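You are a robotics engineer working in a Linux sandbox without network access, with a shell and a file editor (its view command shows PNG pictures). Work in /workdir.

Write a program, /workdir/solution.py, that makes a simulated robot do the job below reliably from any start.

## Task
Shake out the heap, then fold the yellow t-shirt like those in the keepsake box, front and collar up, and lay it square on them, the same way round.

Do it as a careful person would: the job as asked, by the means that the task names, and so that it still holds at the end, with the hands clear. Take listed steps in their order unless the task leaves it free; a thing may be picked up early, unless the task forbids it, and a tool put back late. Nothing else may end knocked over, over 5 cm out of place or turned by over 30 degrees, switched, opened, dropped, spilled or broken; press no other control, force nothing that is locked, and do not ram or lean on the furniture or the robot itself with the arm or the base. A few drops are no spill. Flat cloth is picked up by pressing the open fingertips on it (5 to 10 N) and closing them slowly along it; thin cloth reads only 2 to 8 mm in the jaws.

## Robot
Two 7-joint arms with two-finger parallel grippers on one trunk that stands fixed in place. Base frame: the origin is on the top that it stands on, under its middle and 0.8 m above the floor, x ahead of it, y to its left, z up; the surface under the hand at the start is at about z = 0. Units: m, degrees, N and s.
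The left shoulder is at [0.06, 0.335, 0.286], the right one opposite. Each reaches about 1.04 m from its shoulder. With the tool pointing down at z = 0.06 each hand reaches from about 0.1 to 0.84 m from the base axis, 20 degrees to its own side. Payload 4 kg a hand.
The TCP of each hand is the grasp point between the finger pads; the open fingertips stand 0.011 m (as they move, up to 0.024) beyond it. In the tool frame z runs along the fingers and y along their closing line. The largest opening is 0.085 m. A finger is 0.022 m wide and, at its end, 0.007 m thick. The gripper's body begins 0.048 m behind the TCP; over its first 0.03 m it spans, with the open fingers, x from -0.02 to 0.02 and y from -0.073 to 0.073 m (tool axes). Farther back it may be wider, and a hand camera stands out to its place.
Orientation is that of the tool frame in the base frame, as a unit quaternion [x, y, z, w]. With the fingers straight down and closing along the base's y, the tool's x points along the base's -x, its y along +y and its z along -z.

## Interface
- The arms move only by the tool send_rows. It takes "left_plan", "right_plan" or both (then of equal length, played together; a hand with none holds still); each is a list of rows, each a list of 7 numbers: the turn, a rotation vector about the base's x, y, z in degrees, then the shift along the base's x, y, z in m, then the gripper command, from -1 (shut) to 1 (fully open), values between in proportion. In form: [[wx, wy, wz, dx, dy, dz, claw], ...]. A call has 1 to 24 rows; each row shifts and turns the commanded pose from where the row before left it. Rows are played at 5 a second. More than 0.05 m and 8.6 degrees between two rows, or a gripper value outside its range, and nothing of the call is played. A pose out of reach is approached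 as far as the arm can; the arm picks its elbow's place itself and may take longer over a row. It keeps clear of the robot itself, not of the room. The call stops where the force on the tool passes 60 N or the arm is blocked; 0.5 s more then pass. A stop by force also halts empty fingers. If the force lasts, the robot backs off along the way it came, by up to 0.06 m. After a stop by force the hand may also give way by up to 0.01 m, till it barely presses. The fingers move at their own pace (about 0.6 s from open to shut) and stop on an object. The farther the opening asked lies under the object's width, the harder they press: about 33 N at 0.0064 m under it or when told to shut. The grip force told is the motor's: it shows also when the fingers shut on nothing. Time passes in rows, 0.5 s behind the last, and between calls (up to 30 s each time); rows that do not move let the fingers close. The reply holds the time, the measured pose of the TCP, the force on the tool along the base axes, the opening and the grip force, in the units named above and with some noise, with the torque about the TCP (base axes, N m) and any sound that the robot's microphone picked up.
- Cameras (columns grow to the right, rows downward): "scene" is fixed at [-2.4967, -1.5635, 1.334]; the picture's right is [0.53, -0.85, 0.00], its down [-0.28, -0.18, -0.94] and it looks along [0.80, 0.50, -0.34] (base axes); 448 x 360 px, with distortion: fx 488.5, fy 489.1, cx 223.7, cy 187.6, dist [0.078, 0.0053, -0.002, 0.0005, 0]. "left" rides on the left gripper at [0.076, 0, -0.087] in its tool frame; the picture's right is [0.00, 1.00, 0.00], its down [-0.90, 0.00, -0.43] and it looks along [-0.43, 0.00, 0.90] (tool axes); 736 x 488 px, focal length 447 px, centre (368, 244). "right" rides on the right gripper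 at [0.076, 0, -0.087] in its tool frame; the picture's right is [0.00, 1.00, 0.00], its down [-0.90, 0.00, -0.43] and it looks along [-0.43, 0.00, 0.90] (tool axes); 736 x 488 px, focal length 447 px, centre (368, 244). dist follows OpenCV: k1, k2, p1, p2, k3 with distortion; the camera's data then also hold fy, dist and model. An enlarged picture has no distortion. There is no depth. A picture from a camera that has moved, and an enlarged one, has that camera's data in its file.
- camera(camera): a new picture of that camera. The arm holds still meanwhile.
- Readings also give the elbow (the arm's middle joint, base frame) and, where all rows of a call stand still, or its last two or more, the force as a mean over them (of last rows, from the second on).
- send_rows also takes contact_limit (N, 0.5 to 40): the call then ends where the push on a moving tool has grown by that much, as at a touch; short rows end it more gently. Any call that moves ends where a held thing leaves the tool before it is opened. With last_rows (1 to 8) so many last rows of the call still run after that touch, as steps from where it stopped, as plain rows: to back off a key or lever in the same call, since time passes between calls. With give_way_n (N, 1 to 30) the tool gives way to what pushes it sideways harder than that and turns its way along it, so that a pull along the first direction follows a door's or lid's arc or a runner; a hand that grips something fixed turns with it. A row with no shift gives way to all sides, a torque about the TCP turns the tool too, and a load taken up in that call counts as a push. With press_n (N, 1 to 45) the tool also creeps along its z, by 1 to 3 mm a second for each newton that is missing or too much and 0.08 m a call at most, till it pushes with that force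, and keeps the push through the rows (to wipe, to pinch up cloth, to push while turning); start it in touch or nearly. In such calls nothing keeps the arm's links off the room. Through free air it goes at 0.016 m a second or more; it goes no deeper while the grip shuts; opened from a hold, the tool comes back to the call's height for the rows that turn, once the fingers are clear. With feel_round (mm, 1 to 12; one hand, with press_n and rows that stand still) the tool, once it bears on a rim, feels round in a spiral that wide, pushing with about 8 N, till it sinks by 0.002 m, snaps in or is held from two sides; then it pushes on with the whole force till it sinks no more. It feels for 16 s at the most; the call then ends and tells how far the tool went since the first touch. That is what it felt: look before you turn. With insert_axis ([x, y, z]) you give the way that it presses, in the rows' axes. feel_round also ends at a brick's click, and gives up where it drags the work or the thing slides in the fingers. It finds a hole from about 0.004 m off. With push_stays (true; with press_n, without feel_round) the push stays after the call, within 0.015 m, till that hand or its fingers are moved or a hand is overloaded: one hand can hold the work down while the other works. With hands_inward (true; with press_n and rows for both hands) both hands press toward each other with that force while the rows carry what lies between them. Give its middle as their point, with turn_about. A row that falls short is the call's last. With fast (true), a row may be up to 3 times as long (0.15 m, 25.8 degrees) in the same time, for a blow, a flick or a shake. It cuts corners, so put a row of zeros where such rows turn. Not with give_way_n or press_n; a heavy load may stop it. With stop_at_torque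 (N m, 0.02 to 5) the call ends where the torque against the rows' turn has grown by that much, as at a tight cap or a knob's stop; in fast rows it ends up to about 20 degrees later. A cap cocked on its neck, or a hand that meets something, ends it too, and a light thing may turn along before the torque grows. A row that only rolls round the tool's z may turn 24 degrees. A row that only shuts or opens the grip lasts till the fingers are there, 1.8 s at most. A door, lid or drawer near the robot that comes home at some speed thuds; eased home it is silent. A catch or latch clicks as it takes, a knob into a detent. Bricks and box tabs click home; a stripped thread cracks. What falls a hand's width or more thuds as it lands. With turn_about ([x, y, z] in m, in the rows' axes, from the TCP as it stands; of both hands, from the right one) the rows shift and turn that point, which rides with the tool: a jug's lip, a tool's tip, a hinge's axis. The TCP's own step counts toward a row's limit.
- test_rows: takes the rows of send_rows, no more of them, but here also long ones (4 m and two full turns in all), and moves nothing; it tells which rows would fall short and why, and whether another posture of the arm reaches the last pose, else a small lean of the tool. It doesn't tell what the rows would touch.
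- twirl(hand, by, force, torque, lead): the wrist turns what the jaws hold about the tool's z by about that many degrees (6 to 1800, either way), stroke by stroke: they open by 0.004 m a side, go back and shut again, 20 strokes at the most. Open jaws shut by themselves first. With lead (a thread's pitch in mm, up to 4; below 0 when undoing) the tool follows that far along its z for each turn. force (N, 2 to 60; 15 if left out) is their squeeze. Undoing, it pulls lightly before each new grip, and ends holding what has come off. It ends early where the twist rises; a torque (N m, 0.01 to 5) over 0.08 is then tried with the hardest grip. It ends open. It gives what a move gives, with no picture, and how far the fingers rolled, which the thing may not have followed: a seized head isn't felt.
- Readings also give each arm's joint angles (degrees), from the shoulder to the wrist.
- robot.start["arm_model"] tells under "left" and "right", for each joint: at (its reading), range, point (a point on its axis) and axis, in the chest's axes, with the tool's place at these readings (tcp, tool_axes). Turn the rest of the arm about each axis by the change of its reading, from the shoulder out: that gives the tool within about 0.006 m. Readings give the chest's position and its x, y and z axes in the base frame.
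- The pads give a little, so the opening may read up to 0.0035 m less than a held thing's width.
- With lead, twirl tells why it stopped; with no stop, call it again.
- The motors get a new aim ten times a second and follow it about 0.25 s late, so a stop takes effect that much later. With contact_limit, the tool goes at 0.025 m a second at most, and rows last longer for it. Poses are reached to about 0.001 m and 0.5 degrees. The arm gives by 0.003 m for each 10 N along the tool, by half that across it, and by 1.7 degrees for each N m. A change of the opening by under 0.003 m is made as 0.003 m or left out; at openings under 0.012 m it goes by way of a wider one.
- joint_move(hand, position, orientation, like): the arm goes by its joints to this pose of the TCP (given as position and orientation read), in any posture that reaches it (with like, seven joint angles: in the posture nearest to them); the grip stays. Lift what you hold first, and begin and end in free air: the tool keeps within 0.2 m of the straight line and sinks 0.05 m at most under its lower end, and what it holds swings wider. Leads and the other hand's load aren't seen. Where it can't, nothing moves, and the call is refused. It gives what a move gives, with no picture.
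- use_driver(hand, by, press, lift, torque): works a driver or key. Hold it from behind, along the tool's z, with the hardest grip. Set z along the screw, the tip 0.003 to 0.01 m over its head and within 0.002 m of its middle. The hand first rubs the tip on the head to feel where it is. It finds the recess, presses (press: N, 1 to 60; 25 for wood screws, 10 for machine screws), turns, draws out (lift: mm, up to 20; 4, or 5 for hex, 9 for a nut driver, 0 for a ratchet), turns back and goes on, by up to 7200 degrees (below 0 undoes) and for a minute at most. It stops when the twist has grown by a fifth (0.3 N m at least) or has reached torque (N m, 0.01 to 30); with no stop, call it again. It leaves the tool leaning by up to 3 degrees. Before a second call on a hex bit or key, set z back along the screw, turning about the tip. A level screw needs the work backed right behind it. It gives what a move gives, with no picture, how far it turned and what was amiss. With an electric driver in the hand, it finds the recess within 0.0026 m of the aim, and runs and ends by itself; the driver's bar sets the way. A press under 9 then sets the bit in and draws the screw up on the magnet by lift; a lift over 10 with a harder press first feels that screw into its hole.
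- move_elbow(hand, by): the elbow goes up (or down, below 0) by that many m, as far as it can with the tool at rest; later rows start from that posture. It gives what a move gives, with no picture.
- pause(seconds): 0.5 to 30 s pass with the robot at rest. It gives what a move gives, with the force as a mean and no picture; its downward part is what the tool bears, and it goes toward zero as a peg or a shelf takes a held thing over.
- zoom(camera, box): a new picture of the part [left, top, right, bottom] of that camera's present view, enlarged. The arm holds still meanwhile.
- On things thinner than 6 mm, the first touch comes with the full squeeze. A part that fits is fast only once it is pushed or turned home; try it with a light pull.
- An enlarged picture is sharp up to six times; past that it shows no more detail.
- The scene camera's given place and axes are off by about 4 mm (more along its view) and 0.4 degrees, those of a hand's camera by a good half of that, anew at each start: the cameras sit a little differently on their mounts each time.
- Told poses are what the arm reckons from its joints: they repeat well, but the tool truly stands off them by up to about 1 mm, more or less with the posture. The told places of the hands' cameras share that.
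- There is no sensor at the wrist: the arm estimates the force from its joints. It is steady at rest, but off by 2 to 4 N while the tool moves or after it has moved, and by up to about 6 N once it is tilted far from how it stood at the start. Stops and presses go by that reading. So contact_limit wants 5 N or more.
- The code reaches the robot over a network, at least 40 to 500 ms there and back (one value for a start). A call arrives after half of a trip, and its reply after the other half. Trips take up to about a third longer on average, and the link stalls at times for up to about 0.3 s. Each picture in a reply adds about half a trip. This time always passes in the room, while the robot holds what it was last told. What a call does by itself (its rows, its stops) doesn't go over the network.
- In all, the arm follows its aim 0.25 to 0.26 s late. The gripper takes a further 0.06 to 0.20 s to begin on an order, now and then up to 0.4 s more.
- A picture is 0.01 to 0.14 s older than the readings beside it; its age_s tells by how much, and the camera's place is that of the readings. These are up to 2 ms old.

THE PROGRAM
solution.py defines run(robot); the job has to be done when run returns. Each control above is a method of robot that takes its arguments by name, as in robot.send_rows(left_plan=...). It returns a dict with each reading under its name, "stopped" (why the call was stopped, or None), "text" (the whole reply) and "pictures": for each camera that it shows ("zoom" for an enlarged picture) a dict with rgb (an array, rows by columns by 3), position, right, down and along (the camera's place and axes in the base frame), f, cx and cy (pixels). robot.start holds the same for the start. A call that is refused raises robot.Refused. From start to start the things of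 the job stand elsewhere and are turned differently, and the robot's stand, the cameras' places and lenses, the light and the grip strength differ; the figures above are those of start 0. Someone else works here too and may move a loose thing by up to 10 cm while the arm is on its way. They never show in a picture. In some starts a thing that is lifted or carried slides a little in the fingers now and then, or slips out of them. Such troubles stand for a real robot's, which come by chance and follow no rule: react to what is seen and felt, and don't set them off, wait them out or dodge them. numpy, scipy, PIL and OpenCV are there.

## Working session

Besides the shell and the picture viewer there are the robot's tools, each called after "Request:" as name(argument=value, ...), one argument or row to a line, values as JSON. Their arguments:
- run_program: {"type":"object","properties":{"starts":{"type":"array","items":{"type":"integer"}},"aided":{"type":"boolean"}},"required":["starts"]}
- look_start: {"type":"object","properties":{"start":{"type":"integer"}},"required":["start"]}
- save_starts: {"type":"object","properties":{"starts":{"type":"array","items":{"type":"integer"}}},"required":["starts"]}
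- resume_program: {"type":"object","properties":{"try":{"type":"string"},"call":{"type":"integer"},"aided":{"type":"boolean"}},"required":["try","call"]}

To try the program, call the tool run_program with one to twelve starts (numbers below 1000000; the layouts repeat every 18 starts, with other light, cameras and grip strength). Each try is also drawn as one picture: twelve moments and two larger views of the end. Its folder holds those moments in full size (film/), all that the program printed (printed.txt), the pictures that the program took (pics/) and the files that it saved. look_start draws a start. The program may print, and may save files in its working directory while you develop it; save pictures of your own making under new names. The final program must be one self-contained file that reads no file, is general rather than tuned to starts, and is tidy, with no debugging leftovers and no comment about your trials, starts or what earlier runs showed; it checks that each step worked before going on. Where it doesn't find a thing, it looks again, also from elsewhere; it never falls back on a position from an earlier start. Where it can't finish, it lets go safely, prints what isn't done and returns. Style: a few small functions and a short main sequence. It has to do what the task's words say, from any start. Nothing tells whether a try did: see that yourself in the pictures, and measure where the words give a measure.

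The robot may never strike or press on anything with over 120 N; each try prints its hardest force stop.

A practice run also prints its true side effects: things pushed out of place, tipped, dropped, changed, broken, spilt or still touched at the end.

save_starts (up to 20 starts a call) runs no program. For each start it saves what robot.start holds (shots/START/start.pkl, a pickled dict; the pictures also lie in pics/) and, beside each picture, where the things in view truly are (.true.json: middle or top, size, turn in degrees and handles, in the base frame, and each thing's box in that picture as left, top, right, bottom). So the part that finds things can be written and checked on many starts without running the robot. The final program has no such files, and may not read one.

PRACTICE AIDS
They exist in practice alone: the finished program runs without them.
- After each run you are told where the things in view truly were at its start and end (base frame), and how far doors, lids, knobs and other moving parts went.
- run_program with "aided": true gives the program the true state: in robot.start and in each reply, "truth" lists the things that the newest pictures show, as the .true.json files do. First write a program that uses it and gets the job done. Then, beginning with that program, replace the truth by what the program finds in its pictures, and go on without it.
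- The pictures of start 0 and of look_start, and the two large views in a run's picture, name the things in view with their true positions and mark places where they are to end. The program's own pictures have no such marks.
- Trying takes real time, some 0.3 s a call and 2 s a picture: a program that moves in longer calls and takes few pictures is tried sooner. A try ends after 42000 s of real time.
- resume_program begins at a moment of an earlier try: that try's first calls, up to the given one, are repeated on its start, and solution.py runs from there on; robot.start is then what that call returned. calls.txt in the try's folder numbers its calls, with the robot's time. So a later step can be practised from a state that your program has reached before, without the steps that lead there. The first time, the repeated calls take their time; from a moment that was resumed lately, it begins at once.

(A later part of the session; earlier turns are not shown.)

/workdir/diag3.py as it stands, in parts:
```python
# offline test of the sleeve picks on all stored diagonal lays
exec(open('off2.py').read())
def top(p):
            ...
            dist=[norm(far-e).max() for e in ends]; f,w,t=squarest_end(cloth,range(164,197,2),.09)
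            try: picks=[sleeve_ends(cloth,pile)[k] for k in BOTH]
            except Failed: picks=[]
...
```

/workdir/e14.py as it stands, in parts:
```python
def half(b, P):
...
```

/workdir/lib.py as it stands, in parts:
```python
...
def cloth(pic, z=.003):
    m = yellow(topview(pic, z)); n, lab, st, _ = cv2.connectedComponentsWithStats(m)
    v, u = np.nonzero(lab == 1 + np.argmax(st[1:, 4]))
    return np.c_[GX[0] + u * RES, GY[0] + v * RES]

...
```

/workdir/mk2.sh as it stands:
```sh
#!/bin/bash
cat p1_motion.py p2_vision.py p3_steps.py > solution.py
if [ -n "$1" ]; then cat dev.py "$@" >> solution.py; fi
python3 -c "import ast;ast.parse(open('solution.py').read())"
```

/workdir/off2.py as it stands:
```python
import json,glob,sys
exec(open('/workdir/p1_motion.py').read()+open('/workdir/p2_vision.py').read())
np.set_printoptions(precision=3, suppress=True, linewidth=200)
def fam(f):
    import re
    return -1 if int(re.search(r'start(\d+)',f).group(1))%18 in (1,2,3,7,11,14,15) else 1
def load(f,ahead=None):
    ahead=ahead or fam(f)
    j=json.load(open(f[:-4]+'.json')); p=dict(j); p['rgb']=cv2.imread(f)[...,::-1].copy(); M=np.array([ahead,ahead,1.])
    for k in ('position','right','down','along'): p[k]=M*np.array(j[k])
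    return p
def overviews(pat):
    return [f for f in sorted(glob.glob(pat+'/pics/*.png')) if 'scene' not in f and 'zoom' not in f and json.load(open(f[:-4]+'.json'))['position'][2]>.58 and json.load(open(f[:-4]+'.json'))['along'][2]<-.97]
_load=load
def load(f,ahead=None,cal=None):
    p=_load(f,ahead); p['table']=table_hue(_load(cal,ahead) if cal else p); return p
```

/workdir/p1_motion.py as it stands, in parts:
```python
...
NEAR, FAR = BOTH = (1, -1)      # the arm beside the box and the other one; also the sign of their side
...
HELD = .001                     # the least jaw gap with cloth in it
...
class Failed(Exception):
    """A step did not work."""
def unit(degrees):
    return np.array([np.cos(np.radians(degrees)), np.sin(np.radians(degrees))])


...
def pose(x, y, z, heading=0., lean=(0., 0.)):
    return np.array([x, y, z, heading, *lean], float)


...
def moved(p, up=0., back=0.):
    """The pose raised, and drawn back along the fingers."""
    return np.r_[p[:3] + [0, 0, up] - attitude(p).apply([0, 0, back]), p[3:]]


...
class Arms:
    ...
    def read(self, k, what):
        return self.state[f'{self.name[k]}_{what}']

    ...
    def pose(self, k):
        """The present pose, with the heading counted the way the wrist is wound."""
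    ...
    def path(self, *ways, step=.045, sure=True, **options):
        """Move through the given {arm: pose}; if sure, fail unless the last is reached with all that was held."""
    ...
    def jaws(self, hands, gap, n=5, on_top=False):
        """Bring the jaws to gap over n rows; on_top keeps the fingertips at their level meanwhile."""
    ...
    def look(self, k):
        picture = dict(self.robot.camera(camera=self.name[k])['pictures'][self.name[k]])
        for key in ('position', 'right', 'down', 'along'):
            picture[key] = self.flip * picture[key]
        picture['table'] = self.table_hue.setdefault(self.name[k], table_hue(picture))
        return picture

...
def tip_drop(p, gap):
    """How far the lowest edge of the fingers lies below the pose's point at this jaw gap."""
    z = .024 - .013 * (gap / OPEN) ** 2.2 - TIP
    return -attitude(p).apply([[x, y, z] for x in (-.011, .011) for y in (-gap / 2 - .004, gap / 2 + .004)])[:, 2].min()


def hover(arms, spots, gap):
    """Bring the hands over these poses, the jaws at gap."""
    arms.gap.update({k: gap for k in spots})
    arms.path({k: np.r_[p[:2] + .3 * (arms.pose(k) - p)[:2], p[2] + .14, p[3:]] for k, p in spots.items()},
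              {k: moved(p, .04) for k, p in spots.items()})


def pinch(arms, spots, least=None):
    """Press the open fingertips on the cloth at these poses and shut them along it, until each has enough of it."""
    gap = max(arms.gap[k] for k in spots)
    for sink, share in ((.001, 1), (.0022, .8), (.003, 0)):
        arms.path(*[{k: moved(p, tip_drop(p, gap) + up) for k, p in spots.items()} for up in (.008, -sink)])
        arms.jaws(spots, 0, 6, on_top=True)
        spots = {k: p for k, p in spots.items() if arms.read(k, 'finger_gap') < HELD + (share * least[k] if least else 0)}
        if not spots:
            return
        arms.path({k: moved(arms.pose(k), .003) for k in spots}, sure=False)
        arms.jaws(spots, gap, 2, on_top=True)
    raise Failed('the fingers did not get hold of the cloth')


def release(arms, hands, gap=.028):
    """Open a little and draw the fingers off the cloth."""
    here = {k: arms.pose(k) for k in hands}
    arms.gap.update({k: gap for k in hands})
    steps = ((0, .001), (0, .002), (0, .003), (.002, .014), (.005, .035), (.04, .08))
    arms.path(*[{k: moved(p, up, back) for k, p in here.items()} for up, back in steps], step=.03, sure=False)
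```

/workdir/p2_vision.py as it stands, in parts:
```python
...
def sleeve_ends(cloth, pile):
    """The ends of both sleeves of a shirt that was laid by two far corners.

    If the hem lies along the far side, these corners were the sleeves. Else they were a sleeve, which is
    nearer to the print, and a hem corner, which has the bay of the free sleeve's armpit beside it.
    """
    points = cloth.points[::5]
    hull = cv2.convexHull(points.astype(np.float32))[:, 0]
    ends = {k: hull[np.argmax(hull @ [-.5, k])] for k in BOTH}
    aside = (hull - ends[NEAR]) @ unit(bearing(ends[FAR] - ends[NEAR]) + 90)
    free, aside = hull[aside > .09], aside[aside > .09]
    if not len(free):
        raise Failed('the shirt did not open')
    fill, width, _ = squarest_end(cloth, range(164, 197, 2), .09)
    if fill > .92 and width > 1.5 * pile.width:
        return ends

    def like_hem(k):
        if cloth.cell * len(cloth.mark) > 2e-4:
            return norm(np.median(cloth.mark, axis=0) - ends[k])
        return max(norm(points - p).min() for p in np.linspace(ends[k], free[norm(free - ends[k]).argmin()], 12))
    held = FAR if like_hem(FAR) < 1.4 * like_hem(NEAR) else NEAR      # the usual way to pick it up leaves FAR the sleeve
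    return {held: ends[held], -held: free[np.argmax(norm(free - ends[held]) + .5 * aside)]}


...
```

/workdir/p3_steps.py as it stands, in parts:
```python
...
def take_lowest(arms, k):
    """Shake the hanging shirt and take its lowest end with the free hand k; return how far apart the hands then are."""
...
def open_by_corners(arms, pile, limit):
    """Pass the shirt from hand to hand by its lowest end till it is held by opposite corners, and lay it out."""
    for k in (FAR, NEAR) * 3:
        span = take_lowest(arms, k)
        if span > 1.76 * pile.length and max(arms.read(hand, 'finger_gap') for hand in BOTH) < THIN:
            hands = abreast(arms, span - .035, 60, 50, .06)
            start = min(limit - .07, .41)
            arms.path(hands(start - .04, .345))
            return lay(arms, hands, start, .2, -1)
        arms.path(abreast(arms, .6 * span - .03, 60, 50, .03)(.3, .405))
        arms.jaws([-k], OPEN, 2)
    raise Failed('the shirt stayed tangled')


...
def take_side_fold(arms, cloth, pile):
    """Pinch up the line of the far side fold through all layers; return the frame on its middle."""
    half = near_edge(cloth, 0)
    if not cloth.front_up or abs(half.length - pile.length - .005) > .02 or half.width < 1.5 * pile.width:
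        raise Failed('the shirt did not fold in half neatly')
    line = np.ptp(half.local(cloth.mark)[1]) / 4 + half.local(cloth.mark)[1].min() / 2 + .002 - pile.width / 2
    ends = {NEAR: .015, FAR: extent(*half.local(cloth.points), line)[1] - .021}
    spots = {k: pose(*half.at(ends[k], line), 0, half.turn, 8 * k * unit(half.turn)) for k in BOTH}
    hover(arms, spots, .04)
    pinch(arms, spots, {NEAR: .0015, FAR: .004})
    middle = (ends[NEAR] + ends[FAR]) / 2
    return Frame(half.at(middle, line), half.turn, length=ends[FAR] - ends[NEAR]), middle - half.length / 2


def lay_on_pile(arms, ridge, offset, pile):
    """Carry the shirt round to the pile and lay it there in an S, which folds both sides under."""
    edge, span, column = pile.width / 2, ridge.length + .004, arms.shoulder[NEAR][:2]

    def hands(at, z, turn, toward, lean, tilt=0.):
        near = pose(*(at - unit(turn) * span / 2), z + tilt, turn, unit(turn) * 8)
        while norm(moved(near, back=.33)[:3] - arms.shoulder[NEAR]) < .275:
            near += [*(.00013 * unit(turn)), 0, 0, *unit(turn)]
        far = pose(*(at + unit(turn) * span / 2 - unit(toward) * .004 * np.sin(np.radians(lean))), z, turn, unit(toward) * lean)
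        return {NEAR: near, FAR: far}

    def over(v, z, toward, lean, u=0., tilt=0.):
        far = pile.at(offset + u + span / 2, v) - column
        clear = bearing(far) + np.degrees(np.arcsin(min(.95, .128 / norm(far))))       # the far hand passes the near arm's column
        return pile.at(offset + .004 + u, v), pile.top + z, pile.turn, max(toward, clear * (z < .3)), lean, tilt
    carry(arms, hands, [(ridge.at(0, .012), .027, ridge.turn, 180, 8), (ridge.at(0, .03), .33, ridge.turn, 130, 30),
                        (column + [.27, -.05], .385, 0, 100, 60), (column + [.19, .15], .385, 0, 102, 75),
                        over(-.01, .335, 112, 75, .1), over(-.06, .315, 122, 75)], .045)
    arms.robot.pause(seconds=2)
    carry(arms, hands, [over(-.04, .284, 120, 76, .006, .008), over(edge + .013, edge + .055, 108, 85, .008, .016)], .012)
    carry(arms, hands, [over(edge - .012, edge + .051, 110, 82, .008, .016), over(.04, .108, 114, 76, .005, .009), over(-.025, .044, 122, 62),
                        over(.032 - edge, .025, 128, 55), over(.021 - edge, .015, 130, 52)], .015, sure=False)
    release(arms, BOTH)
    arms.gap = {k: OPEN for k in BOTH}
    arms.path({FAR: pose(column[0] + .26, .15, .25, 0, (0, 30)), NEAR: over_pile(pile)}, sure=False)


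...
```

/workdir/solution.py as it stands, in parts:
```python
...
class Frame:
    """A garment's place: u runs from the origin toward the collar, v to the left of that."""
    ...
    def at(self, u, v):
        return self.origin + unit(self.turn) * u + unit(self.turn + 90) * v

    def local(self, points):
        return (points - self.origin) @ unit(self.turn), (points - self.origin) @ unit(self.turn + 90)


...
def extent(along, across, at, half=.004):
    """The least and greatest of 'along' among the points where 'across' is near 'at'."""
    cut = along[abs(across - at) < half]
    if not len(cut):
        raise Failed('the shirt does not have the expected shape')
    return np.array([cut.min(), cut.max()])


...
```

View /workdir/my/a.png

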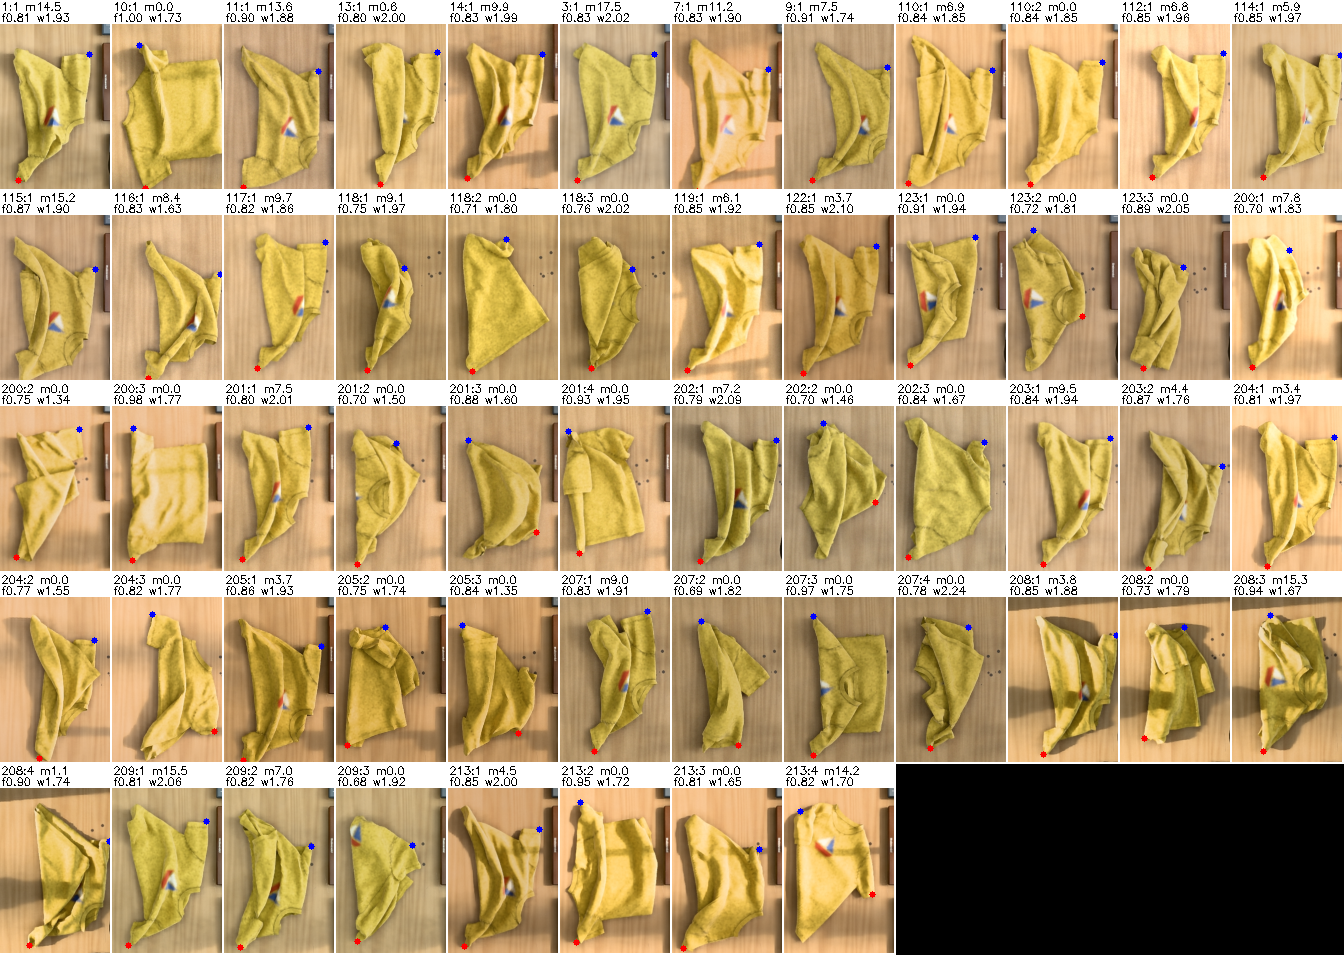

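```bash
cd /workdir && sed 's/^    held = FAR if like_hem/    if cloth.cell*len(cloth.mark)<=2e-4: print("%s:%d %.0f\/%.0f;"%(d.split("start")[1],m,1e3*like_hem(1),1e3*like_hem(-1)),end=" ")\n&/' p2_vision.py > my/p2t.py && sed "s#exec(open('off2.py').read())#exec(open('off2.py').read().replace('/workdir/p2_vision.py','my/p2t.py'))#; s/picks=\[sleeve_ends(cloth,pile)\[k\] for k in BOTH\]/picks=list(sleeve_ends(cloth,pile).values())/" diag3.py > my/d3.py && python3 my/d3.py '027*' '029*' '032*'; echo; sed 's/^    held = FAR if like_hem/    if cloth.cell*len(cloth.mark)>2e-4: print("%s:%d %.2f;"%(d.split("start")[1],m,like_hem(-1)\/like_hem(1)),end=" ")\n&/' p2_vision.py > my/p2t.py; python3 my/d3.py '027*' '029*' '032*'
```

```text
13:1 18/15; 110:2 31/12; 118:2 15/3; 118:3 2/2; 123:1 18/20; 123:2 2/13; 123:3 2/2; 200:2 12/8; 201:2 13/11; 201:3 2/7; 202:2 2/23; 202:3 29/3; 204:2 26/9; 204:3 7/29; 205:2 5/4; 205:3 2/19; 207:2 2/10; 207:4 3/2; 208:2 13/7; 208:4 27/14; 209:3 2/2; 213:3 19/3; 
1:1 0.90; 11:1 0.76; 14:1 0.85; 3:1 0.89; 7:1 0.74; 9:1 0.74; 110:1 0.70; 112:1 0.91; 114:1 0.83; 115:1 0.70; 116:1 0.72; 117:1 0.90; 118:1 1.07; 119:1 0.99; 122:1 0.84; 200:1 1.03; 201:1 1.01; 202:1 0.80; 203:1 0.82; 203:2 0.72; 204:1 0.81; 205:1 0.73; 207:1 1.08; 208:1 0.81; 209:1 0.88; 209:2 0.69; 213:1 0.74; 213:4 2.31; 
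```

```bash
cd /workdir && python3 - <<'E'
s=open('p1_motion.py').read()
a=s.index('def pinch'); b=s.index('def release')
s=s[:a]+'''def pinch(arms, spots, least=0.):
    """Press the open fingertips on the cloth at these poses and shut them along it, until each has enough of it."""
    gap = max(arms.gap[k] for k in spots)
    for sink, share in ((.001, 1), (.0022, .8), (.003, 0)):
        arms.path(*[{k: moved(p, tip_drop(p, gap) + up) for k, p in spots.items()} for up in (.008, -sink)])
        arms.jaws(spots, 0, 10 if least else 6, on_top=True)
        spots = {k: p for k, p in spots.items() if arms.read(k, 'finger_gap') < max(HELD, share * least)}
        if not spots:
            return
        arms.jaws(spots, gap, 4, on_top=True)
    raise Failed('the fingers did not get hold of the cloth')


'''+s[b:]
open('p1_motion.py','w').write(s)
s=open('p3_steps.py').read()
s=s.replace('''    for k in (FAR, NEAR) * 3:
        span = take_lowest(arms, k)
        if span > 1.76 * pile.length and max''','''    for passes, k in enumerate((FAR, NEAR) * 3):
        span = take_lowest(arms, k)
        if passes and span > 1.76 * pile.length and max''')
s=s.replace('''    ends = {NEAR: .015, FAR: extent(*half.local(cloth.points), line)[1] - .021}
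    spots = {k: pose(*half.at(ends[k], line), 0, half.turn, 8 * k * unit(half.turn)) for k in BOTH}
    hover(arms, spots, .04)
    pinch(arms, spots, {NEAR: .0015, FAR: .004})''','''    ends = extent(*half.local(cloth.points), line) + [.021, -.023]
    spots = {k: pose(*half.at(end, line), 0, half.turn, (6 * k - 2) * unit(half.turn)) for k, end in zip(BOTH, ends)}
    hover(arms, spots, .05)
    pinch(arms, spots, .0048)''')
s=s.replace('''    middle = (ends[NEAR] + ends[FAR]) / 2
    return Frame(half.at(middle, line), half.turn, length=ends[FAR] - ends[NEAR]), middle - half.length / 2''','''    return Frame(half.at(ends.mean(), line), half.turn, length=np.ptp(ends)), ends.mean() - half.length / 2''')
s=s.replace("pile.at(offset + .004 + u, v)","pile.at(offset - .001 + u, v)")
s=s.replace("over(-.01, .335, 112, 75, .1), over(-.06, .315, 122, 75)]","over(-.01, .335, 112, 75, .1), over(-.065, .31, 122, 75)]")
s=s.replace("[over(-.04, .284, 120, 76, .006, .008), over(edge + .013, edge + .055, 108, 85, .008, .016)]","[over(-.047, .279, 120, 76, .006, .008), over(edge + .009, edge + .046, 108, 85, .008, .016)]")
s=s.replace('''[over(edge - .012, edge + .051, 110, 82, .008, .016), over(.04, .108, 114, 76, .005, .009), over(-.025, .044, 122, 62),
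                        over(.032 - edge, .025, 128, 55), over(.021 - edge, .015, 130, 52)]''','''[over(edge - .016, edge + .042, 110, 82, .008, .016), over(.037, .101, 114, 76, .005, .009), over(-.023, .042, 122, 62),
                        over(.035 - edge, .025, 128, 55), over(.024 - edge, .015, 130, 52)]''')
open('p3_steps.py','w').write(s)
E
cat > d0.py <<'E'
PATIENCE = 420
_fault = fault
def fault(*a):
    _fault(*a)
_carry = carry
def carry(arms, hands, way, step=.03, **o):
    if len(way) == 6 and len(way[0]) == 5:
        a, b = way[:2]
        _carry(arms, hands, [a], step); arms.look(FAR); arms.look(NEAR)
        for s in (.15, .45):
            _carry(arms, hands, [tuple(x + s * (y - x) for x, y in zip(a, b))], step)
        _carry(arms, hands, [b], step)
        way = way[2:]
    _carry(arms, hands, way, step, **o)
E
./mk2.sh d0.py; diff my/p3_032.py p3_steps.py | grep -c '^>'; grep -n "def take_side_fold" -A 13 solution.py; tail -5 solution.py
```

```text
12
739:def take_side_fold(arms, cloth, pile):
740-    """Pinch up the line of the far side fold through all layers; return the frame on its middle."""
741-    half = near_edge(cloth, 0)
742-    if not cloth.front_up or abs(half.length - pile.length - .005) > .02 or half.width < 1.5 * pile.width:
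743-        raise Failed('the shirt did not fold in half neatly')
744-    line = np.ptp(half.local(cloth.mark)[1]) / 4 + half.local(cloth.mark)[1].min() / 2 + .002 - pile.width / 2
745-    ends = extent(*half.local(cloth.points), line) + [.021, -.023]
746-    spots = {k: pose(*half.at(end, line), 0, half.turn, (6 * k - 2) * unit(half.turn)) for k, end in zip(BOTH, ends)}
747-    hover(arms, spots, .05)
748-    pinch(arms, spots, .0048)
749-    return Frame(half.at(ends.mean(), line), half.turn, length=np.ptp(ends)), ends.mean() - half.length / 2
750-
751-
752-def lay_on_pile(arms, ridge, offset, pile):
        for s in (.15, .45):
            _carry(arms, hands, [tuple(x + s * (y - x) for x, y in zip(a, b))], step)
        _carry(arms, hands, [b], step)
        way = way[2:]
    _carry(arms, hands, way, step, **o)
```

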